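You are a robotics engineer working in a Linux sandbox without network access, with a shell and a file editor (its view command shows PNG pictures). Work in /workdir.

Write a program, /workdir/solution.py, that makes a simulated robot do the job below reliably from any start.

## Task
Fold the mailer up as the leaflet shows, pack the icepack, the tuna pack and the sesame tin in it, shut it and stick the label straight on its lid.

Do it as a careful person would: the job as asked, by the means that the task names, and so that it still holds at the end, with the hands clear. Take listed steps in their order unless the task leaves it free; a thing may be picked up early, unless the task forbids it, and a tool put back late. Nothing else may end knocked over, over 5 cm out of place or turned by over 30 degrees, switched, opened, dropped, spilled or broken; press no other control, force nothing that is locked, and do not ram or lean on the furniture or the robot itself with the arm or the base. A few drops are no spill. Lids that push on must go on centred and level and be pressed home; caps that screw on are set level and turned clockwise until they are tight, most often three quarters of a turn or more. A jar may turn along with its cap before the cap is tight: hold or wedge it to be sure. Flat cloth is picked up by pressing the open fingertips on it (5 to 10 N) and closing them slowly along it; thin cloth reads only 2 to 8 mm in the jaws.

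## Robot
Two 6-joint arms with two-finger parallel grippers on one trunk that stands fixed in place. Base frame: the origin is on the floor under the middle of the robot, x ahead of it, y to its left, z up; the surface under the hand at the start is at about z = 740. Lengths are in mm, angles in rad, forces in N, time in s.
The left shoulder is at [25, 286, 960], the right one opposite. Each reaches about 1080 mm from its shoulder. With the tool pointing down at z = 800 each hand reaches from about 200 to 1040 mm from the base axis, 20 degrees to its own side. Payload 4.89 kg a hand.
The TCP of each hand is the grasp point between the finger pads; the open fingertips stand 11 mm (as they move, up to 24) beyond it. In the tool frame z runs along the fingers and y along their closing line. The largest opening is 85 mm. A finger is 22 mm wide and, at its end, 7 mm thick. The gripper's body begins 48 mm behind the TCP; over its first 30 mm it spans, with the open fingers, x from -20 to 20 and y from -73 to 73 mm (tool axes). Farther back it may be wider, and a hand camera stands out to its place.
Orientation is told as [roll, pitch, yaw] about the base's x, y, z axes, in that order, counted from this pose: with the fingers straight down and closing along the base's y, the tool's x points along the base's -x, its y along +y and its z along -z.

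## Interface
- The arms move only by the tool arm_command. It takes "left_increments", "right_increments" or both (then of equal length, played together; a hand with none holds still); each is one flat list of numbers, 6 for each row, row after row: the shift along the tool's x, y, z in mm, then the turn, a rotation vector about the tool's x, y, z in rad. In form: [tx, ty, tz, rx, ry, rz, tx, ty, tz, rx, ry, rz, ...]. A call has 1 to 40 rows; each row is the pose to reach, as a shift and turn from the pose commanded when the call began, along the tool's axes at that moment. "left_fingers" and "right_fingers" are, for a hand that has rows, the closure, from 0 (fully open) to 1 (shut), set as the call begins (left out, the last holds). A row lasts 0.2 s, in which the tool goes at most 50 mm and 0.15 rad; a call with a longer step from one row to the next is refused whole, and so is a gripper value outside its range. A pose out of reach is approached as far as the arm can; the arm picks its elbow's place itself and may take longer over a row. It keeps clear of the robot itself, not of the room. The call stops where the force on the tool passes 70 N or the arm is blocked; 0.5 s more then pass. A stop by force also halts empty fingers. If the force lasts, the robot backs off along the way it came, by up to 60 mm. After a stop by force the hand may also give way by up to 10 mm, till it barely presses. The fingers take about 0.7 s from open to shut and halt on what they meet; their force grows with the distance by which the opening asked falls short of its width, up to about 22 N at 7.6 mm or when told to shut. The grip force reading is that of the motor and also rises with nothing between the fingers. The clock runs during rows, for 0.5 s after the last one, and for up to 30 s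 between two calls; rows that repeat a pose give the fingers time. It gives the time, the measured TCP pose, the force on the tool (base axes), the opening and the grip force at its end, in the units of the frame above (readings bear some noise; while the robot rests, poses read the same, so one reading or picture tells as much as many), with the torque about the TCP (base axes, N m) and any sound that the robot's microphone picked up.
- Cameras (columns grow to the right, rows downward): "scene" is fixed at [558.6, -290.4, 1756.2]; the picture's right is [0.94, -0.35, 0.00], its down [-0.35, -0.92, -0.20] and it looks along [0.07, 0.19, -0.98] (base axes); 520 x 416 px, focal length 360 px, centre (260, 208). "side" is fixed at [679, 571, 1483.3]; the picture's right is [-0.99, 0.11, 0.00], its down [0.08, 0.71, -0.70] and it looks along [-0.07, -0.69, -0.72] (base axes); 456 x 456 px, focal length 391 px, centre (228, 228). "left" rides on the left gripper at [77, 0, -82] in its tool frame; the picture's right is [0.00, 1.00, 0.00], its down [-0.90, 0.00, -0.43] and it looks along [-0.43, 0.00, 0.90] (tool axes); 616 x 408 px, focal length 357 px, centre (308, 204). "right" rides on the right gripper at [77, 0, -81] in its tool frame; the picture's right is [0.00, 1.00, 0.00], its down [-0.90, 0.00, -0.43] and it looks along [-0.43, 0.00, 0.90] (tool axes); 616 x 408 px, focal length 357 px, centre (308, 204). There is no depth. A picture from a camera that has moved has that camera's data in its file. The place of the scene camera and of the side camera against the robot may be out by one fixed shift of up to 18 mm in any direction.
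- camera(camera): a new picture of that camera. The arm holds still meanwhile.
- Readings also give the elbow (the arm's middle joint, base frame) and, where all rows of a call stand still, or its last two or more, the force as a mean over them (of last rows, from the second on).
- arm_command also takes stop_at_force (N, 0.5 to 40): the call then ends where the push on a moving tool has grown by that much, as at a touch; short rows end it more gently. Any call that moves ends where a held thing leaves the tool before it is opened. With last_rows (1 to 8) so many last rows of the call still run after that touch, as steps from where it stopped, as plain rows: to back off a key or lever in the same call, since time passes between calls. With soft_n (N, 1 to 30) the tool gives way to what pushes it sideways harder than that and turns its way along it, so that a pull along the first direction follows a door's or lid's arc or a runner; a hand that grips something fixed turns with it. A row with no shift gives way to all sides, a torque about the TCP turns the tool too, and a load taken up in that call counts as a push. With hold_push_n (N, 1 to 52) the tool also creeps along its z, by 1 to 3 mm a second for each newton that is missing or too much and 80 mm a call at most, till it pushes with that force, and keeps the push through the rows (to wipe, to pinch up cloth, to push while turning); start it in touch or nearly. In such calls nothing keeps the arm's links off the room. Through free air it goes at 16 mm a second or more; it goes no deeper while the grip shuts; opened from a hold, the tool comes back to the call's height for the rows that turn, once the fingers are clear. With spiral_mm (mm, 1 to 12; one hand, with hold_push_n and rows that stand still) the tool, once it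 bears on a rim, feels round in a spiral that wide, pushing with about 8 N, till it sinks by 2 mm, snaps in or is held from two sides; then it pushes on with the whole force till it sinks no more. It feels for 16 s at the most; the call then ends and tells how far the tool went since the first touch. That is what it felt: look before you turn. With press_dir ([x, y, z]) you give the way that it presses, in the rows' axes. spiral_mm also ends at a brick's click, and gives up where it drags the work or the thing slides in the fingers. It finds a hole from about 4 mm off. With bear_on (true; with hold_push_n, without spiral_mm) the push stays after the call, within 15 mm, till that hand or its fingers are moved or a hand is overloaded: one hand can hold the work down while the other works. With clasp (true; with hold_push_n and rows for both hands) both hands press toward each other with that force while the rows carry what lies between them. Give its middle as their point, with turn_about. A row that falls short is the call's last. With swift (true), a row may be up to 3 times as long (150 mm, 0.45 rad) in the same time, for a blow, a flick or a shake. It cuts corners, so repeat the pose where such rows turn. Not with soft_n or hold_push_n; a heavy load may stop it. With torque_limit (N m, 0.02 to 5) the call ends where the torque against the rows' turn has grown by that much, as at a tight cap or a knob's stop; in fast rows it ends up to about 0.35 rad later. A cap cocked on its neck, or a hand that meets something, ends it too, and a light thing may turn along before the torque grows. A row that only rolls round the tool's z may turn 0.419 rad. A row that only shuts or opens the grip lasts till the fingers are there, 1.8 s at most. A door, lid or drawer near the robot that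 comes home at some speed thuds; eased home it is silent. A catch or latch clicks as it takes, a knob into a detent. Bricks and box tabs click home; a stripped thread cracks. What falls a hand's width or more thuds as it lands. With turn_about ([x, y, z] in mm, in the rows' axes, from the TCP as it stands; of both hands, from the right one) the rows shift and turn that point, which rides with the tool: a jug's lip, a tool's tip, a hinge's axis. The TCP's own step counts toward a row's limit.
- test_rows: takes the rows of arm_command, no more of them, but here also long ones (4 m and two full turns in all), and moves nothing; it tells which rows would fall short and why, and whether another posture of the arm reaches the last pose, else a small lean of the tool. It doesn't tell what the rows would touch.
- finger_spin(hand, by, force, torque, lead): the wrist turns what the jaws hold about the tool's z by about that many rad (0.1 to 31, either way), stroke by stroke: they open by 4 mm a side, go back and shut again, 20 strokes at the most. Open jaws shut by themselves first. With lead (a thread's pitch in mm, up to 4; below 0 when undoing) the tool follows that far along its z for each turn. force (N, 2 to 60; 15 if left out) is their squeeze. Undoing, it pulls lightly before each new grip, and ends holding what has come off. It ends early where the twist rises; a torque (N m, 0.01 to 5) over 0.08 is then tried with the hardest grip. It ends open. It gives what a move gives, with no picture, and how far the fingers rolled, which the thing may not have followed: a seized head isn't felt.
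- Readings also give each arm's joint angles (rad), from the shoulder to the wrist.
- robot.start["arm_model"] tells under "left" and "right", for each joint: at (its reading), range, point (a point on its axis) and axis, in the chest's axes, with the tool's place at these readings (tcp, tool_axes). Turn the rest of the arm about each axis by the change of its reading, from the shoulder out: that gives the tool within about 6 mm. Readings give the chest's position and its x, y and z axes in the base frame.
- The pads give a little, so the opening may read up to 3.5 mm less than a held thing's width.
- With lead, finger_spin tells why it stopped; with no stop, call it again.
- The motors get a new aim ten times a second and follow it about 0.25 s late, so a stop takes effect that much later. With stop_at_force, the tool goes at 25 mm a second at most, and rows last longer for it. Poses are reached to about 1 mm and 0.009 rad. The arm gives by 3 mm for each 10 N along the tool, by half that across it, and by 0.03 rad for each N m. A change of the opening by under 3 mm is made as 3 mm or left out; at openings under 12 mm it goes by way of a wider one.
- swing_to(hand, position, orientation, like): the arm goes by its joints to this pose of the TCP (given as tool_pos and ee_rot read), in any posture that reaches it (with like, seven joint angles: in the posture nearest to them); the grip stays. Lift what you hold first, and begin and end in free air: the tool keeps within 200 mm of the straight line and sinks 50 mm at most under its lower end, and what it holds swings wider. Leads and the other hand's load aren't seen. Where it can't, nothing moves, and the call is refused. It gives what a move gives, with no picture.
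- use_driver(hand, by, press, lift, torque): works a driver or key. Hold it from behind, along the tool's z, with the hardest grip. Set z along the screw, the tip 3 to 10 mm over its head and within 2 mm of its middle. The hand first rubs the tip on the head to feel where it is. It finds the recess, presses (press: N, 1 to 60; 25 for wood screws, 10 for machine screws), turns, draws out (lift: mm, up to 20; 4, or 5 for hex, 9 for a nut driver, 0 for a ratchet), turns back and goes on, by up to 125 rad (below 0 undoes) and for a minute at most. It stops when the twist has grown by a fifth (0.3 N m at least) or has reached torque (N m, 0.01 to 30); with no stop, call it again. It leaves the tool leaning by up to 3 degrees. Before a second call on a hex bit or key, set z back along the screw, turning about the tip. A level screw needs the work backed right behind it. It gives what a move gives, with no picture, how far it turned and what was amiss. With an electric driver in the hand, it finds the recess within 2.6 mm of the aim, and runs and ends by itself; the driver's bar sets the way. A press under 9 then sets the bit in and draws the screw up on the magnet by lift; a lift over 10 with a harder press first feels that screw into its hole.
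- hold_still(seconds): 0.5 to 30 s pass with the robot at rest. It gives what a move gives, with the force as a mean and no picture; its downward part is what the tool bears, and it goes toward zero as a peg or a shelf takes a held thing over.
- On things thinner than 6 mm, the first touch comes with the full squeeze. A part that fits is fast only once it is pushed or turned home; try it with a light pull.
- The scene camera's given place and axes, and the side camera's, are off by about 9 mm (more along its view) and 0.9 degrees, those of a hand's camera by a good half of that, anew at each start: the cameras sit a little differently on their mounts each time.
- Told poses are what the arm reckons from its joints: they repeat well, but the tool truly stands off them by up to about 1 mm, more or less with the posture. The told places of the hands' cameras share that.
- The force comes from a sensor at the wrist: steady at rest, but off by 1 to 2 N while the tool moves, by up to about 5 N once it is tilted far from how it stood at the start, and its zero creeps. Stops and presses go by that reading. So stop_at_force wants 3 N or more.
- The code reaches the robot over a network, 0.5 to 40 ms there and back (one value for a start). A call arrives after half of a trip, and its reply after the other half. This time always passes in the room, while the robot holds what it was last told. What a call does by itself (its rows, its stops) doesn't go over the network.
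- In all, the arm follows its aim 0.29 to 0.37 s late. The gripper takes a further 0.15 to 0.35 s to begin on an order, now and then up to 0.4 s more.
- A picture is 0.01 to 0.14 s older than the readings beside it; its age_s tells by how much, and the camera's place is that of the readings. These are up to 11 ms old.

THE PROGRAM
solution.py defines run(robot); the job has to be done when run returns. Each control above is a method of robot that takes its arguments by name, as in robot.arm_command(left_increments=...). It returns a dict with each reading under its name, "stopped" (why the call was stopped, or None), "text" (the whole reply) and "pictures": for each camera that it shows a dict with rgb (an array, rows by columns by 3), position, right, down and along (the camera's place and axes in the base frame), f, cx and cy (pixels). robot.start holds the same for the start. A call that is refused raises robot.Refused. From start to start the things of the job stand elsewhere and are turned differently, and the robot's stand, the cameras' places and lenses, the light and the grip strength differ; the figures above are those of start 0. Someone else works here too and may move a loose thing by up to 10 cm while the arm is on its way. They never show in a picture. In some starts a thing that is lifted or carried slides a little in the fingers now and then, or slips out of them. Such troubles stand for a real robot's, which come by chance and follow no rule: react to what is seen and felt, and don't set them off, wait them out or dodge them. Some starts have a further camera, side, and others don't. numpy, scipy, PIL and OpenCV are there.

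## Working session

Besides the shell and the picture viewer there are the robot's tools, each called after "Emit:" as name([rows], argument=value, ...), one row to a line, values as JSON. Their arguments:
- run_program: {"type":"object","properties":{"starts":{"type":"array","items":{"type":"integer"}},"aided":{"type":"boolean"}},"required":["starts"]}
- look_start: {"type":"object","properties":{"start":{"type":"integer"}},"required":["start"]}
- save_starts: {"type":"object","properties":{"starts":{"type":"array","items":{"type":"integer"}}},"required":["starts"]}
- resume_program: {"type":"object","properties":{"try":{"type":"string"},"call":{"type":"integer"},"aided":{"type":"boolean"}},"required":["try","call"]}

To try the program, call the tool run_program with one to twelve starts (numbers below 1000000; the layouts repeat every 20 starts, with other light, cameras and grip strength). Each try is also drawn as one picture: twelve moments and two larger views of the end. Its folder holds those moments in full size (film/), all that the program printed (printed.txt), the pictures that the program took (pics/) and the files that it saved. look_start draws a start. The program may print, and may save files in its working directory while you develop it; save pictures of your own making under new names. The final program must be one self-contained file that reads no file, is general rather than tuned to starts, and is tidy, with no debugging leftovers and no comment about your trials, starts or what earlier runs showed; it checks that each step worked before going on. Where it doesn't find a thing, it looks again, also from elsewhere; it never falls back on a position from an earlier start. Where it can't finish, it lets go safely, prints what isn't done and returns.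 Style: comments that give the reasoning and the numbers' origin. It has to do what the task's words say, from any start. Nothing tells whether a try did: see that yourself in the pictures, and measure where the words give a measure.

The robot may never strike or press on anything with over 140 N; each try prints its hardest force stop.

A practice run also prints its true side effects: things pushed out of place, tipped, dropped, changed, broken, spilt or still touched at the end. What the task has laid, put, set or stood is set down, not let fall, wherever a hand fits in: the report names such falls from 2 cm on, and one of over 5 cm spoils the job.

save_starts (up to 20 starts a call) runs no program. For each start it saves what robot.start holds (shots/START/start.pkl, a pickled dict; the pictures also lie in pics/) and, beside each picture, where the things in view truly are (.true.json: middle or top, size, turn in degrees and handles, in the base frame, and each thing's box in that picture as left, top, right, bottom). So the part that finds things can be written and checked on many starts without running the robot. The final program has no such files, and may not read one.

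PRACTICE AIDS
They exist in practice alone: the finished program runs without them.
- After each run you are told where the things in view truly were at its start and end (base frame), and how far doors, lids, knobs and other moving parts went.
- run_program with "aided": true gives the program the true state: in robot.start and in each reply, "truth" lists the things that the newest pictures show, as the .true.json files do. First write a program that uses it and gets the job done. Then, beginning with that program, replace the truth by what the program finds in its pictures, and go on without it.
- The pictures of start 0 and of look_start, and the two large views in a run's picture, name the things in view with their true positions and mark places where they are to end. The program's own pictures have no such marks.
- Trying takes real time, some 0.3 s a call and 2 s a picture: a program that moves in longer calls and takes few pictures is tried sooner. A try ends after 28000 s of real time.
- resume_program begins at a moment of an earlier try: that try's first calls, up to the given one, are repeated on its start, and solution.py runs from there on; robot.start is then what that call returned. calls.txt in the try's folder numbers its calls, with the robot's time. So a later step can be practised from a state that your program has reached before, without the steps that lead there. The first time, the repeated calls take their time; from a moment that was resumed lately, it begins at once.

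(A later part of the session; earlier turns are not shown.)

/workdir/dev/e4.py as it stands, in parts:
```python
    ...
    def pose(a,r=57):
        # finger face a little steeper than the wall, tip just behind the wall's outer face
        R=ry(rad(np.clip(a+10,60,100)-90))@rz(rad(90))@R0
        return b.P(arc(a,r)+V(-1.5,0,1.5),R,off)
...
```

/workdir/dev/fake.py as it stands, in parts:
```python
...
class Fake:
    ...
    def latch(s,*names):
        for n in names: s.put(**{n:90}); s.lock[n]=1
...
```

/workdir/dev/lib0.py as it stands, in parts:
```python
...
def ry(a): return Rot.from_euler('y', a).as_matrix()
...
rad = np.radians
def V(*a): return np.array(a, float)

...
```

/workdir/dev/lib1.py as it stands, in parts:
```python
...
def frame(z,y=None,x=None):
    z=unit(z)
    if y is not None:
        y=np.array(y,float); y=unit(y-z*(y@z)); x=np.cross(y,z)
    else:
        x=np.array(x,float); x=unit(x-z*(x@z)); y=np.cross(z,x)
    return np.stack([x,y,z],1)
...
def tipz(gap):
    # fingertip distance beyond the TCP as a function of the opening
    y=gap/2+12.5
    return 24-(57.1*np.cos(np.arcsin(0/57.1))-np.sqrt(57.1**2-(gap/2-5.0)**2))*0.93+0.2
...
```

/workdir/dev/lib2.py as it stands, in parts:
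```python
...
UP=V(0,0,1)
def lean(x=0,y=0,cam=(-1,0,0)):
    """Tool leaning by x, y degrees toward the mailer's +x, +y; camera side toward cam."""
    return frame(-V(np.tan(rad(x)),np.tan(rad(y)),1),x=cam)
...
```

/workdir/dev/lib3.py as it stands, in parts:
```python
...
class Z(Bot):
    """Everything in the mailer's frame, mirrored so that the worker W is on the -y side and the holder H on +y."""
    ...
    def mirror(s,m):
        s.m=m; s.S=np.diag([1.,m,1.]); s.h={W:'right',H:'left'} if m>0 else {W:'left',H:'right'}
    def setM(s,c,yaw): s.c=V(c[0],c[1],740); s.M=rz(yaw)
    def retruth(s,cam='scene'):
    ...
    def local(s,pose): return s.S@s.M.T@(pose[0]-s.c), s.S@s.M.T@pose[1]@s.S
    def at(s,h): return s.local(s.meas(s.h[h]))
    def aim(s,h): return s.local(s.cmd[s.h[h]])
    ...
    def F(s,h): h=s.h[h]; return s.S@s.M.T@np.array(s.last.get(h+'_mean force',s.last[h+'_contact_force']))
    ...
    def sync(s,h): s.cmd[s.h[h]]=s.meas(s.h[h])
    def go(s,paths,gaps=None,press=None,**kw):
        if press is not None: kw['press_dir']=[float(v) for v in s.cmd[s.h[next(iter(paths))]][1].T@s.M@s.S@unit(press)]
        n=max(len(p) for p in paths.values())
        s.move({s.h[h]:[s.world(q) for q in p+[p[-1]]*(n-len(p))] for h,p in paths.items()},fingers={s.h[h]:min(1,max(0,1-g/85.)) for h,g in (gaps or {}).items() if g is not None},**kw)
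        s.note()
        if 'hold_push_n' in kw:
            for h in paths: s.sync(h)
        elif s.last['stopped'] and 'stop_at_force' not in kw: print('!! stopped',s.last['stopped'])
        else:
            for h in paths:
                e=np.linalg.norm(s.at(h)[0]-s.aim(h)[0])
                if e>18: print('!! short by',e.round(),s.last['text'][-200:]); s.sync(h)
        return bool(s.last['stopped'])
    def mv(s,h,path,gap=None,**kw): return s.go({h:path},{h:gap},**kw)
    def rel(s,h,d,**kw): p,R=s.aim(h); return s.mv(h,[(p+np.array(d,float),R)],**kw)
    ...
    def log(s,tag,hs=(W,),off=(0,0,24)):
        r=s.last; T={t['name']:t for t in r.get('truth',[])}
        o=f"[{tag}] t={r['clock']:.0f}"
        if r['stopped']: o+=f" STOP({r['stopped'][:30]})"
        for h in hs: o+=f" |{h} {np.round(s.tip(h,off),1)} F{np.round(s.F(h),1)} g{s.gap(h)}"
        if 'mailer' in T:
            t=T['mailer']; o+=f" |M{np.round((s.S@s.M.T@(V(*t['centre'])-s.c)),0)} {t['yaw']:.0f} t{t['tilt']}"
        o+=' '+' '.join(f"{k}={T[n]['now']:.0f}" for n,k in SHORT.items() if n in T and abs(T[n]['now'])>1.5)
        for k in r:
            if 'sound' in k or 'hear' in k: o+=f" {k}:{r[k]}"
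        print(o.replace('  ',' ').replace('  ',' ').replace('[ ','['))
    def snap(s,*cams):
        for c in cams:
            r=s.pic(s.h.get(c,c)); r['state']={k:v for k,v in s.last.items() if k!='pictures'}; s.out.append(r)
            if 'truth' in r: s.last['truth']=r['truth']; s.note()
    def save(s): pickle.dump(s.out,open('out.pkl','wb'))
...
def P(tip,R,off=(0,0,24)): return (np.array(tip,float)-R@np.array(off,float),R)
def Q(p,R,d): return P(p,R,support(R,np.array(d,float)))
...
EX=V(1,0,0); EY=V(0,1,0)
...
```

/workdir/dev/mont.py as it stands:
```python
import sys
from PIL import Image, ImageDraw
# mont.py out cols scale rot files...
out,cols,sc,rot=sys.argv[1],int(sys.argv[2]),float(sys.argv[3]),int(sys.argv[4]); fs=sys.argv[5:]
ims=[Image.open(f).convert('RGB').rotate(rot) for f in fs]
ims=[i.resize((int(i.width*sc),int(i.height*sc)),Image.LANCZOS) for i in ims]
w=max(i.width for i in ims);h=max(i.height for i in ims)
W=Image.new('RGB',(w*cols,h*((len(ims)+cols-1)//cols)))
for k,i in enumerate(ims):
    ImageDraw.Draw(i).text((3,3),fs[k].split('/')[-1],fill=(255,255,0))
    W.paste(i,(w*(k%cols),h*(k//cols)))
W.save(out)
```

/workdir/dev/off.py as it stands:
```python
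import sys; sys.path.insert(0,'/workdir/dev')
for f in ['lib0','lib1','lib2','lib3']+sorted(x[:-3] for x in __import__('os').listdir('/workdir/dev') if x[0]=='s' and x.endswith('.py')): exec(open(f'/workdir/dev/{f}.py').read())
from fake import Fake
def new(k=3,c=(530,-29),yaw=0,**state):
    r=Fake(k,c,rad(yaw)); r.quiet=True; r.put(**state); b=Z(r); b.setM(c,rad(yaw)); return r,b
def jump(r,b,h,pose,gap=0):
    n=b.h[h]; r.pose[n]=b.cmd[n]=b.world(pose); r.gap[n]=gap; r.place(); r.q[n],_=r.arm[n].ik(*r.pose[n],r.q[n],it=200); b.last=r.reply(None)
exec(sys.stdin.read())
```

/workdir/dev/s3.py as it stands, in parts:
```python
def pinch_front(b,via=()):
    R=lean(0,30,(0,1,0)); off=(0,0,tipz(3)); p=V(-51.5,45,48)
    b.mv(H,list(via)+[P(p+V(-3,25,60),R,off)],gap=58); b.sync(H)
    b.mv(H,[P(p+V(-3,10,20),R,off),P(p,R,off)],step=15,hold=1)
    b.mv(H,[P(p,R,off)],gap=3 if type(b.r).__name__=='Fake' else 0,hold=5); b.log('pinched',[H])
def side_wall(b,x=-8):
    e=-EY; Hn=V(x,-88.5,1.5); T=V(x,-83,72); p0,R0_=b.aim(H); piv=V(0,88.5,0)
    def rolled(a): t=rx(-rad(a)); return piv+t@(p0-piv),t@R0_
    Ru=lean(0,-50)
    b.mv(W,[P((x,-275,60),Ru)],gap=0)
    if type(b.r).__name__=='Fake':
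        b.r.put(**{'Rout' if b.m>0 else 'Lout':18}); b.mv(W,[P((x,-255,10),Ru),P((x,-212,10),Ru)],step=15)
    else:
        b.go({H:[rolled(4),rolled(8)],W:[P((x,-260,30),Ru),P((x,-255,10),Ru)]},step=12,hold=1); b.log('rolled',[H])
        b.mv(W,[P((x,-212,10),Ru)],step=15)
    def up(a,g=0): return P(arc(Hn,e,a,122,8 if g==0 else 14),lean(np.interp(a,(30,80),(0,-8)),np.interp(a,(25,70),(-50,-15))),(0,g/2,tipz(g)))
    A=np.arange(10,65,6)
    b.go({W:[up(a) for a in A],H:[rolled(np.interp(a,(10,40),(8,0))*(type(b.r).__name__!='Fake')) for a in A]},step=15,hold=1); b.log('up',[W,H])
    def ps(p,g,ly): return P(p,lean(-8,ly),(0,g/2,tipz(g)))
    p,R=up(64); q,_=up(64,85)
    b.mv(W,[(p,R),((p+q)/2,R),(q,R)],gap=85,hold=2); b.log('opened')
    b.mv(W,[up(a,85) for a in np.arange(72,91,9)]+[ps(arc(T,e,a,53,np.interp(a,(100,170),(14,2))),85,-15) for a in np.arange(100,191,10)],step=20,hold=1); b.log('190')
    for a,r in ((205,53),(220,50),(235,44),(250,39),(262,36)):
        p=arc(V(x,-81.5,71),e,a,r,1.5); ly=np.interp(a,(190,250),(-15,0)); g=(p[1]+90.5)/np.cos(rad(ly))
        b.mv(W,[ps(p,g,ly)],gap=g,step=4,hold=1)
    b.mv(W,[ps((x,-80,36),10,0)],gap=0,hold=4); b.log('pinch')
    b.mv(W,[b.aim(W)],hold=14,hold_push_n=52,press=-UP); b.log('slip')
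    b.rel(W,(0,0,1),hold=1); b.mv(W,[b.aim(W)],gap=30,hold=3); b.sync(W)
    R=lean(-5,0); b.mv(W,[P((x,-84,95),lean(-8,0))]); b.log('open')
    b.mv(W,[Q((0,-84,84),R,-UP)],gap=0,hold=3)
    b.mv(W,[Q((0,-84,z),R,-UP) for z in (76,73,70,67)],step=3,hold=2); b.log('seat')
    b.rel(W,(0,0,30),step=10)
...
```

```bash
cd /workdir; python3 - <<'E'
s=open('dev/s3.py').read()
s=s.replace("""b.mv(W,[b.aim(W)],hold=14,hold_push_n=52,press=-UP); b.log('slip')
    b.rel(W,(0,0,1),hold=1); b.mv(W,[b.aim(W)],gap=30,hold=3); b.sync(W)""","""b.rel(W,(0,0,-28),step=3.5,hold=2); b.log('slip')
    b.mv(W,[b.at(W)],step=5); b.mv(W,[b.aim(W)],gap=30,hold=3)""")
open('dev/s3.py','w').write(s)
s=open('dev/lib3.py').read()
s=s.replace("if e>18: print('!! short by',e.round(),s.last['text'][-200:]); s.sync(h)","if e>4+0.45*np.linalg.norm(s.F(h)): print('!! short by',e.round(),[l for l in s.last['text'].split('\\n') if 'reach' in l or 'short' in l]); s.sync(h)")
open('dev/lib3.py','w').write(s)
E
cut -c1-190 runs/029_start3/printed.txt | head -36; grep -n "" runs/029_start3/calls.txt | awk '$2>200 && $2<222' | head -20
```

```text
edge: table 1.1 edge 2.8 [-11.9   0.9   1.9]
[lift] t=76 |W [-101.3 28.4 46.2] F[-9.8 -0.9 3.9] g48.1 |M[1. -0. 1.] -93 t0 FW=40 BW=86 Lbe=-17
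[free] t=77 |W [-111.2 28.9 54.8] F[0.7 0.1 0.3] g46.7 |M[1. -0. 1.] -93 t0 FW=15 BW=86 Lbe=-17
[back] t=86 |W [-114.1 -0. 79.5] F[1.1 0.4 0.2] g46.7 |M[1. -0. 1.] -93 t0 FW=49 BW=86 Lbe=-17
[136] t=99 |W [-17.1 19.2 40.8] F[-1.2 -0.9 3.2] g0.0 |M[1. 1. 2.] -93 t0 FW=133 BW=85 Lbe=-17
[141] t=100 |W [-13.4 19.8 36.2] F[-1.4 -0.1 9.3] g0.0 |M[1. 1. 1.] -93 t0 FW=139 BW=85 Lfe=-5 Lbe=-17 Rfe=-4
[146] t=102 |W [-10.6 19.8 32.3] F[-3.9 -3.2 18.7] g0.0 |M[1. 1. 1.] -93 t0 FW=144 BW=85 Lfe=-13 Lbe=-17 Rfe=-13
[150] t=103 |W [-8.9 20. 30. ] F[-4.9 -3.2 19.3] g0.0 |M[1. 1. 1.] -93 t0 FW=147 BW=85 Lfe=-21 Lbe=-17 Rfe=-21
[154] t=104 |W [-7.6 19.9 27.8] F[-11.5 -2.9 21. ] g0.0 |M[1. 1. 1.] -93 t0 FW=150 BW=85 Lfe=-29 Lbe=-17 Rfe=-29
[done] t=109 |W [-102.8 20. 103.5] F[0.9 -0.2 0. ] g0.0 |M[1. 1. 2.] -93 t0 FW=85 BW=85 Lfe=-11 Lbe=-17 Rfe=-11
pose [531. -29.] -3.0
[90] t=119 |W [17.1 -90.8 16.8] F[0.5 -0.1 0.4] g0.0 |M[0. 0. 2.] -93 t0 Lfe=-11 Lbe=-17 Rfe=-11 Rbe=88
[162] t=122 |W [29.5 -55.1 14.6] F[-1.2 0.6 1.4] g0.0 |M[0. 0. 2.] -93 t0 BW=81 Lfe=-11 Lbe=-17 Rfe=-11 Rbe=157
[ear] t=126 |W [24.6 -153.5 49.7] F[0.1 0.9 -0.2] g0.0 |M[0. 0. 2.] -93 t0 Lfe=-11 Lbe=-17 Rbe=83
[90] t=131 |W [-16.4 -90.8 16. ] F[-0.3 -0.6 1.1] g0.0 |M[0. 0. 2.] -93 t0 Lfe=-11 Lbe=-17 Rfe=88 Rbe=83
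[162] t=134 |W [-29.1 -54.9 14.8] F[0.8 -0.5 0.6] g0.0 |M[0. 0. 2.] -93 t0 FW=78 Lfe=-11 Lbe=-17 Rfe=159 Rbe=83
[ear] t=138 |W [-25.4 -153.3 50.3] F[0.3 0.8 -0.3] g0.0 |M[0. 0. 2.] -93 t0 Lfe=-11 Lbe=-17 Rfe=84 Rbe=83
pose [531.3 -29. ] -2.9
[90] t=152 |W [16.1 -90.3 16.2] F[0.8 -0.7 1.6] g0.0 |M[-0. 0. 2.] -93 t0 Lfe=-11 Lbe=88 Rfe=84 Rbe=82
[162] t=154 |W [29.3 -54.2 13.7] F[-1. -0.2 1.9] g0.0 |M[1. -0. 1.] -93 t0 BW=81 Lfe=-11 Lbe=158 Rfe=84 Rbe=82
[ear] t=159 |W [24.8 -152.2 49.7] F[-0.4 0.6 1. ] g0.0 |M[1. -0. 2.] -93 t0 Lbe=83 Rfe=84 Rbe=82
[90] t=166 |W [-16.4 -89.8 16. ] F[-0.5 -1.3 1.2] g0.0 |M[1. -0. 2.] -93 t0 Lfe=88 Lbe=83 Rfe=84 Rbe=82
[162] t=170 |W [-29.3 -54.5 14. ] F[1.1 -0.1 2.2] g0.0 |M[1. -0. 2.] -93 t0 FW=78 Lfe=159 Lbe=83 Rfe=84 Rbe=82
[ear] t=173 |W [-25.1 -152.4 49.1] F[-0.2 0.3 1.2] g0.0 |M[1. -0. 2.] -93 t0 Lfe=87 Lbe=83 Rfe=84 Rbe=82
pose [531.9 -29.2] -2.8
[nudge] t=178 |W [13.9 -33.7 197. ] F[2.1 1.3 0.4] g0.0 |M[0. -0. 2.] -93 t0 BW=93 LID=17 TUCK=3 Rfe=84 Rbe=82
[nudged] t=182 |W [84.4 -163.4 231.1] F[0.4 0.5 0.6] g0.0 |M[0. -0. 2.] -93 t0 FW=78 BW=87 Rfe=84 Rbe=82
[pinched] t=192 |H [-52.5 44.9 47.9] F[-0.5 -0.7 1.2] g2.9 |M[-2. 2. 2.] -93 t0 FW=90 BW=85 LID=4 Lfe=87 Rfe=84 Rbe=82
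[rolled] t=197 |H [-51.5 52.3 53.4] F[-0.3 -0.7 2. ] g2.9 |M[-1. 3. 13.] -93 t8 FW=90 BW=84 LID=4 Rfe=84 Rbe=82 Rout=8
[up] t=201 |W [-7.9 -148.4 107.4] F[-0. -1. 0.] g0.0 |H [-52.1 45. 48. ] F[0.1 0.5 0.2] g2.9 |M[-2. 2. 2.] -93 t0 FW=90 Lfe=87 Lbe=83 Lout=60 Ltop=8 Lin=7 Rfe=84 Rbe=82
[opened] t=203 |W [-6.6 -189.3 78.3] F[-0.3 -0.6 0.6] g85.3 |M[-1. 2. 2.] -93 t0 FW=90 BW=83 Lfe=87 Lout=61 Ltop=5 Lin=4 Rfe=84 Rbe=82
[190] t=207 |W [-5.3 -67.4 41.2] F[-0.7 -0.7 3. ] g85.3 |M[-1. 2. 2.] -93 t0 FW=90 BW=82 Lfe=90 Lbe=90 Lout=90 Ltop=85 Lin=16 Rfe=84 Rbe=82
[pinch] t=216 |W [-7.6 -84.4 36.3] F[-0.1 1.7 -0. ] g9.3 |M[-1. 1. 2.] -93 t0 FW=90 Lfe=90 Lbe=90 Lout=90 Ltop=70 Lin=110 Rfe=84 Rbe=82
   ~~ heard: click
[slip] t=220 |W [-5.3 -83.6 14.6] F[-5.3 -2. 36.9] g9.3 |M[-2. 2. 2.] -93 t0 FW=90 BW=88 Lfe=90 Lbe=90 Lout=90 Ltop=95 Lin=86 Rfe=84 Rbe=82 heard:click
[open] t=225 |W [-9.2 -84.9 77.7] F[-0.3 0.3 0.1] g30.4 |M[-1. 2. 2.] -93 t0 FW=90 Lfe=90 Lbe=89 Lout=90 Ltop=94 Lin=86 Rfe=84 Rbe=82
87:87 200.8 s arm_command
88:88 203.4 s arm_command
89:89 206.9 s arm_command
90:90 208.4 s arm_command
91:91 209.6 s arm_command
92:92 210.9 s arm_command
93:93 212.2 s arm_command
94:94 213.4 s arm_command
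95:95 216.0 s arm_command
96:96 219.7 s arm_command
97:97 220.7 s arm_command
```

```bash
cd /workdir; cat >> dev/s3.py <<'E'
def park(b,h):
    s=1 if h==H else -1
    b.mv(h,[P((-10,s*230,170),lean(0,s*40))])
def unpinch_front(b):
    b.mv(H,[b.aim(H)],gap=30,hold=2); b.rel(H,(0,35,60)); b.mv(H,[P((-50,130,170),lean(0,35,(-1,1,0))),P((-10,230,170),lean(0,40))])
E
cat > dev/e10.py <<'E'
def run(robot):
    b = Z(robot); b.setM((531.9,-29.2),rad(-2.8)); b.mirror(-1); x=-8
    b.rel(W,(0,0,-28),step=3.5,hold=2); b.log('slip')
    b.mv(W,[b.at(W)],step=5); b.mv(W,[b.aim(W)],gap=30,hold=3)
    R=lean(-5,0); b.mv(W,[P((x,-84,95),lean(-8,0))]); b.log('open')
    b.mv(W,[Q((0,-84,84),R,-UP)],gap=0,hold=3)
    b.mv(W,[Q((0,-84,z),R,-UP) for z in (76,73,70,67)],step=3,hold=2); b.log('seat')
    b.rel(W,(0,0,30),step=10)
    unpinch_front(b); park(b,W); b.retruth()
    b.mirror(1)
    pinch_front(b,[Q((-10,170,130),lean(0,45),-UP),Q((-50,130,150),lean(0,35,(-1,1,0)),-UP)])
    side_wall(b)
    unpinch_front(b); park(b,W); b.retruth(); b.log('end')
    b.snap('side'); b.save()
E
dev/mk e10
```

```text
(no output)
```

Emit:
resume_program(try="runs/029_start3", call=95, aided=true)

```text
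start 3: the program ran to its end; ended at 287 s after 40 calls; force stops 0; side effects: none; picture: runs/030_start3/film.png
truly, at the start (base frame, mm): mailer middle [530.0, -29.0, 741.0], turned -93.0 degrees; icepack middle [795.0, 201.0, 752.0], turned -140.0 degrees; mailer inside top [534.0, -29.0, 743.0], turned -93.0 degrees; tuna pack middle [689.0, 328.0, 752.0], turned -140.0 degrees; sesame tin middle [742.0, 265.0, 752.0], turned -140.0 degrees; label middle [595.0, -463.0, 815.0], turned -75.0 degrees; mailer right back ear middle [609.0, -141.0, 741.0], turned to 0.0 degrees (shut 90.0, open 0.0); mailer right inner wall middle [520.0, -228.0, 741.0], turned to -0.0 degrees (shut 90.0, open 0.0); mailer right wall top middle [521.0, -191.0, 741.0], turned to -0.0 degrees (shut 90.0, open 0.0); mailer right lid wing middle [695.0, -141.0, 741.0], turned to 0.0 degrees (shut 90.0, open 0.0); mailer right outer wall middle [523.0, -153.0, 741.0], turned to -0.0 degrees (shut 90.0, open 0.0); goods tray middle [742.0, 265.0, 744.0], turned -140.0 degrees; label feeder middle [653.0, -447.0, 777.0], turned -75.0 degrees; mailer back wall middle [616.0, -34.0, 741.0], turned to -0.0 degrees (shut 90.0, open 0.0); mailer right front ear middle [439.0, -132.0, 741.0], turned to -0.0 degrees (shut 90.0, open 0.0); mailer lid middle [701.0, -38.0, 741.0], turned to -0.0 degrees (shut 90.0, open 0.0)
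truly, at the end (base frame, mm): mailer middle [531.0, -31.0, 741.0], turned -93.0 degrees; icepack middle [795.0, 201.0, 752.0], turned -140.0 degrees; mailer inside top [535.0, -32.0, 743.0], turned -93.0 degrees; tuna pack middle [689.0, 328.0, 752.0], turned -140.0 degrees; sesame tin middle [742.0, 265.0, 752.0], turned -140.0 degrees; label middle [595.0, -463.0, 815.0], turned -75.0 degrees; mailer left lid wing middle [589.0, 69.0, 861.0], turned to 0.0 degrees (shut 90.0, open 0.0); mailer right lid wing middle [578.0, -137.0, 861.0], turned to 0.9 degrees (shut 90.0, open 0.0); mailer left wall top middle [536.0, 54.0, 811.0], turned to 90.9 degrees (shut 90.0, open 0.0); mailer right wall top middle [527.0, -116.0, 811.0], turned to 92.2 degrees (shut 90.0, open 0.0); mailer left outer wall middle [536.0, 57.0, 777.0], turned to 89.6 degrees (shut 90.0, open 0.0); mailer right outer wall middle [527.0, -120.0, 777.0], turned to 89.6 degrees (shut 90.0, open 0.0); mailer right front ear middle [498.0, -115.0, 775.0], turned to 89.5 degrees (shut 90.0, open 0.0); mailer left front ear middle [507.0, 55.0, 775.0], turned to 89.5 degrees (shut 90.0, open 0.0); mailer left inner wall middle [535.0, 50.0, 777.0], turned to 88.6 degrees (shut 90.0, open 0.0); mailer right inner wall middle [527.0, -113.0, 777.0], turned to 87.2 degrees (shut 90.0, open 0.0)
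truly, parts that move: mailer right back ear turns from 90 (shut) to 0 (open) degrees: 0 at the start, -17.3 to 156.9 on the way, 89.4 at the end; mailer right inner wall turns from 90 (shut) to 0 (open) degrees: -0 at the start, -0 to 110.2 on the way, 87.2 at the end; mailer right wall top turns from 90 (shut) to 0 (open) degrees: -0 at the start, -0 to 98.5 on the way, 92.2 at the end; mailer right lid wing turns from 90 (shut) to 0 (open) degrees: 0 at the start, 0 to 1 on the way, 0.9 at the end; mailer right outer wall turns from 90 (shut) to 0 (open) degrees: -0 at the start, -0.1 to 90.3 on the way, 89.6 at the end; mailer back wall turns from 90 (shut) to 0 (open) degrees: -0 at the start, -0 to 92.7 on the way, 89.1 at the end; mailer right front ear turns from 90 (shut) to 0 (open) degrees: -0 at the start, -28.8 to 159.2 on the way, 89.5 at the end; mailer lid turns from 90 (shut) to 0 (open) degrees: -0 at the start, -0 to 16.8 on the way, 1.2 at the end
   ~~ heard: click
[slip] t=219 |W [-6. -83.6 26.4] F[-7.3 -2.3 41.8] g9.6 |M[-2. 2. 2.] -93 t0 FW=90 BW=84 Lfe=90 Lbe=90 Lout=90 Ltop=91 Lin=89 Rfe=84 Rbe=82 heard:click
[open] t=223 |W [-8.6 -84.1 95.3] F[-0.1 -0.2 0.1] g30.4 |M[-1. 2. 2.] -93 t0 FW=90 LID=3 Lfe=90 Lbe=89 Lout=90 Ltop=91 Lin=89 Rfe=84 Rbe=82
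[seat] t=227 |W [6.9 -83.5 73.7] F[-3. -0.2 13.2] g0.0 |M[-1. 2. 2.] -93 t0 FW=90 LID=2 Lfe=90 Lbe=90 Lout=90 Ltop=91 Lin=88 Rfe=84 Rbe=82
pose [531.  -31.1] -3.2
[pinched] t=245 |H [-51.2 44.8 48.5] F[-0.3 -0.2 0.6] g2.9 |M[-0. 0. 2.] -93 t0 FW=90 BW=89 LID=2 Lfe=90 Lbe=89 Lout=90 Ltop=91 Lin=88 Rfe=84
[rolled] t=248 |H [-51.1 51.7 54.2] F[-0.2 -0.5 0.5] g2.9 |M[-0. 1. 14.] -93 t8 FW=90 BW=89 Lfe=90 Lbe=89 Lout=90 Ltop=91 Lin=88
[up] t=252 |W [-7.5 -150.2 107.6] F[-0.2 -0.5 -0.1] g0.0 |H [-50.8 45. 48.6] F[-0. 0.5 0.3] g2.9 |M[-0. 0. 2.] -93 t0 FW=90 Lfe=90 Lbe=89 Lout=90 Ltop=91 Lin=88 Rout=60 Rtop=8 Rin=7
[opened] t=255 |W [-6.7 -190.8 78.8] F[-0.1 -0.2 0.9] g85.3 |M[-0. 0. 2.] -93 t0 FW=90 Lfe=90 Lbe=89 Lout=90 Ltop=91 Lin=88 Rout=61 Rtop=5 Rin=4
[190] t=258 |W [-5.8 -69.1 41.8] F[0.2 -0.5 2.6] g85.3 |M[-0. 0. 2.] -93 t0 FW=90 Lfe=90 Lout=90 Ltop=91 Lin=88 Rfe=90 Rbe=90 Rout=90 Rtop=88 Rin=11
[pinch] t=266 |W [-7.7 -83.6 36.9] F[-0.8 5.6 0.9] g17.1 |M[0. -2. 3.] -93 t1 FW=90 Lfe=90 Lout=90 Ltop=91 Lin=88 Rfe=89 Rbe=89 Rout=89 Rtop=82 Rin=87
[slip] t=269 |W [-7. -83.3 30.9] F[-10.2 1.2 56. ] g17.7 |M[0. -2. 1.] -93 t0 FW=90 Lfe=90 Lout=90 Ltop=91 Lin=88 Rfe=89 Rbe=89 Rout=89 Rtop=80 Rin=90
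[open] t=274 |W [-7.9 -84.2 95.2] F[0.5 -0.4 0.2] g29.9 |M[-0. 0. 2.] -93 t0 FW=90 Lfe=90 Lout=90 Ltop=91 Lin=89 Rfe=90 Rout=90 Rtop=80 Rin=100
   ~~ heard: click
[seat] t=278 |W [7.5 -83.5 73.9] F[-2.7 -0.4 14.5] g0.0 |M[-0. 0. 2.] -93 t0 FW=90 Lfe=90 Lout=90 Ltop=91 Lin=89 Rbe=90 Rout=90 Rtop=92 Rin=87 heard:click
pose [531.2 -31.2] -2.9
[end] t=287 |W [-10.3 -230.2 170.4] F[-0.4 0.5 0.5] g0.0 |M[-0. 0. 1.] -93 t0 Lfe=90 Lout=90 Ltop=91 Lin=89 Rfe=90 Rout=90 Rtop=92 Rin=87
```

```bash
cd /workdir; python3 - <<'E'
s=open('dev/s3.py').read()
s=s.replace("for a,r in ((205,53),(220,50),(235,44),(250,39),(262,36)):","for a,r in ((205,54),(220,55),(235,55),(250,54),(262,54)):").replace("ps((x,-80,36),10,0)","ps((x,-80,18),10,0)")
open('dev/s3.py','w').write(s)
E
cat > dev/s4.py <<'E'
LH=V(51.5,0,71)
def lidpose(lam,pose):
    L=ry(-rad(lam)); return LH+L@pose[0],L@pose[1]
def bend_lid(b,to=-75):
    def ps(lam,out=1.5):
        R=lean(np.interp(lam,(-75,0),(-10,-35)),-15,(0,-1,0)); L=ry(-rad(lam))
        return Q(LH+L@V(-out,-20,88),R,L@EX)
    p,R=ps(0,25)
    b.mv(W,[(p+V(-20,-60,0),R),(p,R)],gap=0)
    b.mv(W,[ps(a) for a in np.arange(0,to-1,-7.5)],step=15,hold=1); b.log('bent')
    b.mv(W,[ps(a) for a in np.arange(to+7.5,-10,7.5)],step=15,hold=1); b.rel(W,(-30,-60,20)); b.log('lid')
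def pack(b,name,k,wid):
    t=b.TT[name]; c=V(*t['centre']); c[2]=740; a=rad(t['yaw']); e=V(np.cos(a),np.sin(a),0)
    if e[1]<0: e=-e
    R=frame(-UP,x=e); g=wid+16; off=(0,0,tipz(wid))
    def wp(z): return b.local(P(c+UP*z,R,off))
    b.mv(H,[wp(150),wp(40)],gap=g,hold=1); b.mv(H,[wp(11)],step=8,hold=2); f0=b.F(H)
    b.mv(H,[wp(11)],gap=wid-8,hold=4); b.log('grip',[H]); b.mv(H,[wp(30),wp(130)],hold=4); b.log('up',[H]); print('weight',b.F(H)-f0)
    R=lean(0,0,(0,1,0)) if k<2 else lean(0,0,(0,1,0))
    b.mv(H,[P((0,150,130),R,off),P((0,0,130),R,off),P((0,0,60+k*8),R,off)],hold=2); b.log('over',[H],off)
    b.mv(H,[P((0,0,8+16*k),R,off)],step=3,stop_at_force=3); b.log('touch',[H],off)
    b.rel(H,(0,0,6 if k==0 else 2),hold=1); b.mv(H,[b.aim(H)],gap=wid+5,hold=3); b.log('let',[H],off)
    b.mv(H,[P((0,0,90),R,off),P((-20,0,140),R,off)],step=15); b.snap(H); print(b.TT[name]['centre'],b.TT[name]['yaw'],b.TT[name]['tilt'])
    b.mv(H,[P((-20,150,150),R,off)])
E
cat > dev/e10.py <<'E'
def run(robot):
    b = Z(robot); b.setM((531.2,-31.2),rad(-2.9)); b.snap('scene','side')
    pinch_front(b,[Q((-10,170,130),lean(0,45),-UP),Q((-50,130,150),lean(0,35,(-1,1,0)),-UP)])
    b.mv(W,[P((-50,-150,170),lean(-15,-25,(-1,-1,0)))])
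    bend_lid(b); b.mv(H,[b.aim(H)],gap=30,hold=2); b.rel(H,(0,35,80))
    b.mv(W,[P((-50,-200,170),lean(-15,-25,(-1,-1,0)))]); park(b,W); b.retruth(); b.log('lid')
    pack(b,'icepack',0,52); pack(b,'tuna pack',1,48); pack(b,'sesame tin',2,50)
    b.retruth(); b.snap('side'); b.log('end'); b.save()
E
dev/mk e10
python3 dev/off.py <<'E'
r,b=new(BW=90,FW=90); r.latch('BW','FW','Lfe','Lbe','Rfe','Rbe','Lout','Rout','Ltop','Rtop','Lin','Rin')
jump(r,b,H,P((-10,230,170),lean(0,40))); jump(r,b,W,P((-10,-230,170),lean(0,-40)))
b.TT['icepack']={'centre':[795,201,752],'yaw':-140,'tilt':0}
pinch_front(b,[Q((-10,170,130),lean(0,45),-UP),Q((-50,130,150),lean(0,35,(-1,1,0)),-UP)])
b.mv(W,[P((-50,-150,170),lean(-15,-25,(-1,-1,0)))])
bend_lid(b); b.mv(H,[b.aim(H)],gap=30,hold=2); b.rel(H,(0,35,80))
b.mv(W,[P((-50,-200,170),lean(-15,-25,(-1,-1,0)))]); park(b,W)
pack(b,'icepack',0,52)
E
```

```text
[pinched] t=7 |H [-51.5 45.1 48.1] F[0. 0. 0.] g3.0 |M[0. 0. 1.] -90 t0 FW=90 BW=90 Lfe=90 Lbe=90 Lout=90 Ltop=90 Lin=90 Rfe=90 Rbe=90 Rout=90 Rtop=90 Rin=90
   call 6 l.pad>FW:1.0 r.pad>LID:1.0
[bent] t=14 |W [131.4 -11. 96.9] F[0. 0. 0.] g0.0 |M[0. 0. 1.] -90 t0 FW=90 BW=90 LID=-76 Lfe=90 Lbe=90 Lout=90 Ltop=90 Lin=90 Rfe=90 Rbe=90 Rout=90 Rtop=90 Rin=90
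   call 7 r.pad>LID:0.8
[lid] t=17 |W [35.1 -71.3 171. ] F[0. 0. 0.] g0.0 |M[0. 0. 1.] -90 t0 FW=90 BW=90 LID=-38 Lfe=90 Lbe=90 Lout=90 Ltop=90 Lin=90 Rfe=90 Rbe=90 Rout=90 Rtop=90 Rin=90
[grip] t=29 |H [265. 230. 7.5] F[0. 0. 0.] g44.0 |M[0. 0. 1.] -90 t0 FW=90 BW=90 LID=-38 Lfe=90 Lbe=90 Lout=90 Ltop=90 Lin=90 Rfe=90 Rbe=90 Rout=90 Rtop=90 Rin=90
[up] t=31 |H [265. 230. 126.5] F[0. 0. 0.] g44.0 |M[0. 0. 1.] -90 t0 FW=90 BW=90 LID=-38 Lfe=90 Lbe=90 Lout=90 Ltop=90 Lin=90 Rfe=90 Rbe=90 Rout=90 Rtop=90 Rin=90
weight [0. 0. 0.]
[over] t=34 |H [0. 0. 60.] F[0. 0. 0.] g44.0 |M[0. 0. 1.] -90 t0 FW=90 BW=90 LID=-38 Lfe=90 Lbe=90 Lout=90 Ltop=90 Lin=90 Rfe=90 Rbe=90 Rout=90 Rtop=90 Rin=90
   call 18 l.coupler>LID:0.2 l.follower>LID:0.0 l.follower>FW:0.2 l.coupler>FW:0.3
[touch] t=36 STOP(touch) |H [0. 0. 27.8] F[0. 0. 0.] g44.0 |M[0. 0. 1.] -90 t0 FW=90 BW=89 LID=-55 Lfe=90 Lbe=90 Lout=90 Ltop=90 Lin=90 Rfe=90 Rbe=90 Rout=90 Rtop=90 Rin=90
   call 19 l.coupler>LID:0.4 l.coupler>FW:0.1 l.follower>LID:0.3
   call 20 l.coupler>LID:0.2
[let] t=38 |H [0. 0. 33.8] F[0. 0. 0.] g57.0 |M[0. 0. 1.] -90 t0 FW=90 BW=90 LID=-49 Lfe=90 Lbe=90 Lout=90 Ltop=90 Lin=90 Rfe=90 Rbe=90 Rout=90 Rtop=90 Rin=90
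   call 21 l.coupler>LID:0.1
[795, 201, 752] -140 0
```

Emit:
resume_program(try="runs/030_start3", call=135, aided=true)

```text
start 3: the program ran to its end; ended at 384 s after 50 calls; force stops 0; side effects: icepack was let fall 3 cm into its place; picture: runs/031_start3/film.png
truly, at the start (base frame, mm): mailer middle [530.0, -29.0, 741.0], turned -93.0 degrees; icepack middle [795.0, 201.0, 752.0], turned -140.0 degrees; mailer inside top [534.0, -29.0, 743.0], turned -93.0 degrees; tuna pack middle [689.0, 328.0, 752.0], turned -140.0 degrees; sesame tin middle [742.0, 265.0, 752.0], turned -140.0 degrees; label middle [595.0, -463.0, 815.0], turned -75.0 degrees; mailer right back ear middle [609.0, -141.0, 741.0], turned to 0.0 degrees (shut 90.0, open 0.0); mailer right inner wall middle [520.0, -228.0, 741.0], turned to -0.0 degrees (shut 90.0, open 0.0); mailer right wall top middle [521.0, -191.0, 741.0], turned to -0.0 degrees (shut 90.0, open 0.0); mailer right lid wing middle [695.0, -141.0, 741.0], turned to 0.0 degrees (shut 90.0, open 0.0); mailer right outer wall middle [523.0, -153.0, 741.0], turned to -0.0 degrees (shut 90.0, open 0.0); goods tray middle [742.0, 265.0, 744.0], turned -140.0 degrees; label feeder middle [653.0, -447.0, 777.0], turned -75.0 degrees; mailer back wall middle [616.0, -34.0, 741.0], turned to -0.0 degrees (shut 90.0, open 0.0); mailer right front ear middle [439.0, -132.0, 741.0], turned to -0.0 degrees (shut 90.0, open 0.0); mailer lid middle [701.0, -38.0, 741.0], turned to -0.0 degrees (shut 90.0, open 0.0)
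truly, at the end (base frame, mm): mailer middle [529.0, -56.0, 741.0], turned -93.0 degrees; icepack middle [539.0, -32.0, 751.0], turned -92.0 degrees; mailer inside top [533.0, -57.0, 743.0], turned -93.0 degrees; tuna pack middle [534.0, -31.0, 767.0], turned -93.0 degrees; sesame tin middle [532.0, -32.0, 783.0], turned -93.0 degrees; label middle [595.0, -463.0, 815.0], turned -75.0 degrees; mailer left wall top middle [533.0, 29.0, 811.0], turned to 90.8 degrees (shut 90.0, open 0.0); mailer left lid wing middle [615.0, 42.0, 852.0], turned to 1.3 degrees (shut 90.0, open 0.0); mailer left outer wall middle [533.0, 32.0, 777.0], turned to 89.6 degrees (shut 90.0, open 0.0); mailer left inner wall middle [532.0, 25.0, 777.0], turned to 88.6 degrees (shut 90.0, open 0.0); mailer right lid wing middle [605.0, -163.0, 852.0], turned to 0.9 degrees (shut 90.0, open 0.0); mailer left back ear middle [562.0, 27.0, 775.0], turned to 89.4 degrees (shut 90.0, open 0.0); mailer right wall top middle [525.0, -141.0, 811.0], turned to 92.1 degrees (shut 90.0, open 0.0); mailer right outer wall middle [524.0, -145.0, 777.0], turned to 89.6 degrees (shut 90.0, open 0.0); mailer right front ear middle [496.0, -140.0, 775.0], turned to 89.5 degrees (shut 90.0, open 0.0); mailer right inner wall middle [525.0, -138.0, 777.0], turned to 87.3 degrees (shut 90.0, open 0.0)
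truly, parts that move: mailer right back ear turns from 90 (shut) to 0 (open) degrees: 0 at the start, 0 to 90 on the way, 89.4 at the end; mailer right inner wall turns from 90 (shut) to 0 (open) degrees: -0 at the start, -0 to 110.2 on the way, 87.3 at the end; mailer right wall top turns from 90 (shut) to 0 (open) degrees: -0 at the start, -0 to 98.5 on the way, 92.1 at the end; mailer right lid wing turns from 90 (shut) to 0 (open) degrees: 0 at the start, 0 to 0.9 on the way, 0.9 at the end; mailer right outer wall turns from 90 (shut) to 0 (open) degrees: -0 at the start, -0 to 90.3 on the way, 89.6 at the end; mailer back wall turns from 90 (shut) to 0 (open) degrees: -0 at the start, -0 to 89.7 on the way, 89 at the end; mailer right front ear turns from 90 (shut) to 0 (open) degrees: -0 at the start, -0 to 90 on the way, 89.5 at the end; mailer lid turns from 90 (shut) to 0 (open) degrees: -0 at the start, -69.5 to 3.4 on the way, -35.1 at the end
 -93 t0 LID=-35 Lbe=89 Rfe=90 Rbe=89 Rout=90 Rtop=92
[up] t=324 |H [251.9 244.3 127.8] F[-0.4 -0.3 -0.8] g51.9 |M[0. 0. 1.] -93 t0 LID=-35 Rfe=90 Rbe=89 Rout=90 Rtop=92
weight [-0.19026297  0.00004246 -1.07      ]
[over] t=328 |H [0.1 -0.9 60.1] F[0.2 -0.2 -1.1] g51.9 |M[-12. -25. 1.] -93 t0 FW=90 BW=90 LID=-32 Lfe=90 Lbe=90 Lout=90 Ltop=91 Lin=89 Rtop=92
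[touch] t=331 STOP(stopped in row 10 (left hand):) |H [0. -0.4 36.3] F[0.2 -0.1 -0.6] g51.9 |M[-12. -26. 6.] -93 t5 FW=90 BW=89 LID=-36 Lfe=90 Lbe=89 Lout=90 Ltop=91 Lin=89 Rbe=89 Rtop=92
[let] t=334 |H [-0. -0.2 43.2] F[-0.6 -0.4 0. ] g57.1 |M[-9. -24. 2.] -93 t0 FW=90 BW=89 LID=-37 Lfe=90 Lbe=89 Lout=90 Ltop=91 Lin=89 Rbe=89 Rtop=92
[532.0, -31.0, 751.0] -93.0 0
[grip] t=344 |H [137.3 368.3 9.7] F[-0.7 -0.3 1.6] g48.1 |M[-9. -24. 1.] -93 t0 LID=-35 Rfe=90 Rbe=89 Rout=90 Rtop=92 Rin=87
[up] t=346 |H [137.7 367.3 128. ] F[-0.5 -0.3 -0.9] g48.1 |M[-9. -24. 1.] -93 t0 LID=-35 Rfe=90 Rbe=89 Rout=90 Rtop=92 Rin=87
weight [-0.22497456 -0.10191393 -0.93      ]
[over] t=350 |H [0.1 0.2 68.6] F[0.6 -0.5 -1. ] g48.1 |M[-9. -24. 1.] -93 t0 FW=90 BW=89 LID=-35 Lbe=89 Lout=90 Ltop=91 Lin=89 Rtop=92 Rin=87
[touch] t=354 STOP(stopped in row 15 (left hand):) |H [-0.4 -0. 31.8] F[-0.6 -0.7 -0.2] g48.1 |M[-8. -25. 4.] -93 t3 FW=90 BW=88 LID=-35 Lbe=89 Lout=90 Ltop=91 Lin=89 Rbe=89 Rtop=92 Rin=87
[let] t=356 |H [0.1 0.2 34. ] F[-0.2 -0.3 -0.6] g53.1 |M[-1. -25. 1.] -93 t0 FW=90 BW=89 LID=-35 Lbe=89 Lout=90 Ltop=91 Lin=89 Rout=90 Rtop=92 Rin=87
[533.0, -31.0, 767.0] -93.0 0
[grip] t=368 |H [195.6 306.3 8.7] F[-0.1 -0.4 0.1] g49.6 |M[-1. -25. 1.] -93 t0 LID=-35 Rfe=90 Rbe=89 Rout=90 Rtop=92 Rin=87
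[up] t=370 |H [195.4 306.1 128. ] F[-0.2 -0.5 -0.3] g49.6 |M[-1. -25. 1.] -93 t0 LID=-35 Rfe=90 Rbe=89 Rout=90 Rtop=92 Rin=87
weight [-0.1014755  -0.16553768 -0.24      ]
[over] t=374 |H [0.2 -0.4 76.4] F[0.2 -0.8 -0.7] g49.6 |M[-1. -25. 1.] -93 t0 FW=90 BW=89 LID=-35 Lbe=89 Lout=90 Ltop=91 Lin=89 Rtop=92 Rin=87
[touch] t=377 STOP(stopped in row 12 (left hand):) |H [0.7 -0.6 42.7] F[0.5 -0.9 0.8] g49.6 |M[-1. -25. 1.] -93 t0 FW=90 BW=89 LID=-35 Lbe=89 Lout=90 Ltop=91 Lin=89 Rout=90 Rtop=92 Rin=87
[let] t=380 |H [0.6 -0.6 45. ] F[-0.3 -0.3 -0.4] g54.8 |M[-1. -25. 1.] -93 t0 FW=90 BW=89 LID=-35 Lbe=89 Lout=90 Ltop=91 Lin=89 Rout=90 Rtop=92 Rin=87
[532.0, -32.0, 783.0] -93.0 0
pose [528.8 -56.2] -2.9
[end] t=384 |W [-9.3 -204.5 169.6] F[-0.1 0.2 0.1] g0.0 |M[0. 0. 1.] -93 t0 Lbe=89 Lout=90 Ltop=91 Lin=89 Rfe=90 Rout=90 Rtop=92 Rin=87
```

```bash
cd /workdir; cut -c1-170 runs/031_start3/printed.txt | head -6; ls runs/031_start3/pics | grep png | tr '\n' ' '; python3 dev/mont.py tmp/m.png 2 1.0 0 $(ls runs/031_start3/pics/*left.png | head -3) $(ls runs/031_start3/pics/*side.png | tail -1)
```

```text
[pinched] t=295 |H [-51.1 44.7 48.1] F[-0.2 -0.1 0.8] g2.9 |M[-0. 0. 2.] -93 t0 FW=90 BW=89 Lfe=90 Lbe=89 Lout=90 Ltop=91 Lin=89 Rfe=90
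[bent] t=304 |W [129.1 -10.4 96.6] F[-0.9 0.5 2.9] g0.0 |M[-0. 0. 2.] -93 t0 FW=89 BW=86 LID=-70 Lfe=89 Lbe=89 Lout=90 Ltop=91 Lin=89
[lid] t=307 |W [34. -70.7 169.8] F[0.6 -0.5 0.9] g0.0 |M[-0. 0. 2.] -93 t0 FW=90 BW=89 LID=-35 Lfe=90 Lbe=89 Lout=90 Ltop=91 Lin=89 Rtop=92
pose [531. -31.] -3.0
[lid] t=315 |W [-9.3 -230. 169.4] F[-0.8 0.9 0.7] g0.0 |M[0. 0. 1.] -93 t0 FW=90 BW=89 LID=-35 Lfe=90 Lbe=89 Lout=90 Ltop=91 Lin=89
[grip] t=322 |H [252.1 244.9 8.7] F[-0.5 -0.3 0.6] g51.9 |M[0. 0. 1.] -93 t0 LID=-35 Lbe=89 Rfe=90 Rbe=89 Rout=90 Rtop=92
172_side.png 173_scene.png 174_side.png 188_scene.png 199_left.png 211_left.png 223_left.png 225_scene.png 226_side.png 
```

View /workdir/tmp/m.png

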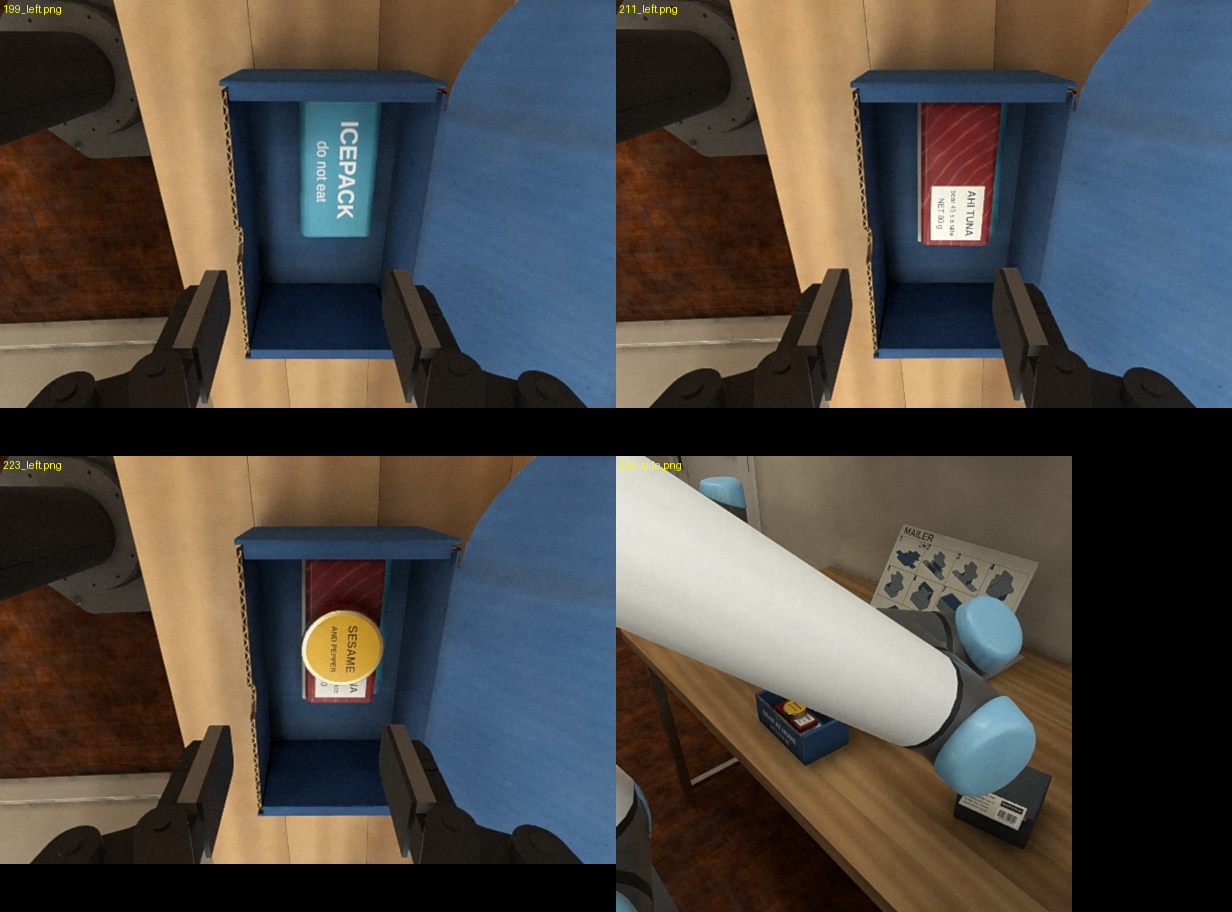

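```bash
cd /workdir; awk '$2>313 && $2<319' runs/031_start3/calls.txt; python3 - <<'E'
s=open('dev/s4.py').read()
s=s[:s.index('def pack(')]+'''def pack(b,name,k,wid):
    t=b.TT[name]; c=V(*t['centre']); c[2]=740; a=rad(t['yaw']); e=V(np.cos(a),np.sin(a),0)
    if e[1]<0: e=-e
    tilt,s=(17,38) if k==0 else (0,0)
    R=frame(-(UP+e*np.tan(rad(tilt))),x=e); g=wid+16; off=(0,0,tipz(wid))
    def wp(z): return b.local(P(c+e*s+UP*z,R,off))
    b.mv(W,[wp(190),wp(40)],gap=g,hold=1); b.mv(W,[wp(13)],step=8,hold=2); f0=b.F(W)
    b.mv(W,[wp(13)],gap=wid-8,hold=4); b.log('grip',off=off); b.mv(W,[wp(30),wp(190)],hold=4); print('weight',b.F(W)-f0)
    R=lean(0,0,(0,-1,0)); y=-s
    b.mv(W,[P((-10,-150,190),R,off),P((-10,y,170),R,off),P((0,y,110),R,off),P((0,y,55),R,off)],hold=2); b.log('over',off=off)
    for z in ((43,39,36,33),(39,35,32,29),(47,45,43))[k]:
        b.mv(W,[P((0,y,z),R,off)],step=3,hold=2); b.log(z,[W,H],off)
        if abs(b.F(W)[2])>4: break
    b.rel(W,(0,0,3 if k==0 else 1),hold=1); b.mv(W,[b.aim(W)],gap=wid+4,hold=3); b.log('let',off=off)
    b.mv(W,[P((0,y,90),R,off),P((-10,y,170),R,off)],step=15); b.snap(W); print(b.TT[name]['centre'],b.TT[name]['yaw'],b.TT[name]['tilt'])
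    b.mv(W,[P((-10,-150,190),R,off)])
'''
open('dev/s4.py','w').write(s)
s=open('dev/lib3.py').read()
s=s.replace("if n in T and abs(T[n]['now'])>1.5)","if n in T and abs(T[n]['now'])>1.5 and (k in('LID','TUCK','Lwing','Rwing') or not getattr(s,'brief',0)))")
open('dev/lib3.py','w').write(s)
E
cat > dev/e10.py <<'E'
def run(robot):
    b = Z(robot); b.setM((531.2,-31.2),rad(-2.9)); b.snap('scene','side'); b.mirror(-1); b.brief=1
    b.mv(W,[P((-10,-150,190),lean(0,0,(0,-1,0)))])
    pinch_front(b,[Q((-50,130,150),lean(0,35,(-1,1,0)),-UP)])
    pack(b,'icepack',0,52); pack(b,'tuna pack',1,48); pack(b,'sesame tin',2,50)
    unpinch_front(b); b.retruth(); b.snap('side'); b.log('end'); b.save()
E
dev/mk e10
```

```text
149 314.8 s arm_command
150 314.8 s camera
151 318.1 s arm_command
```

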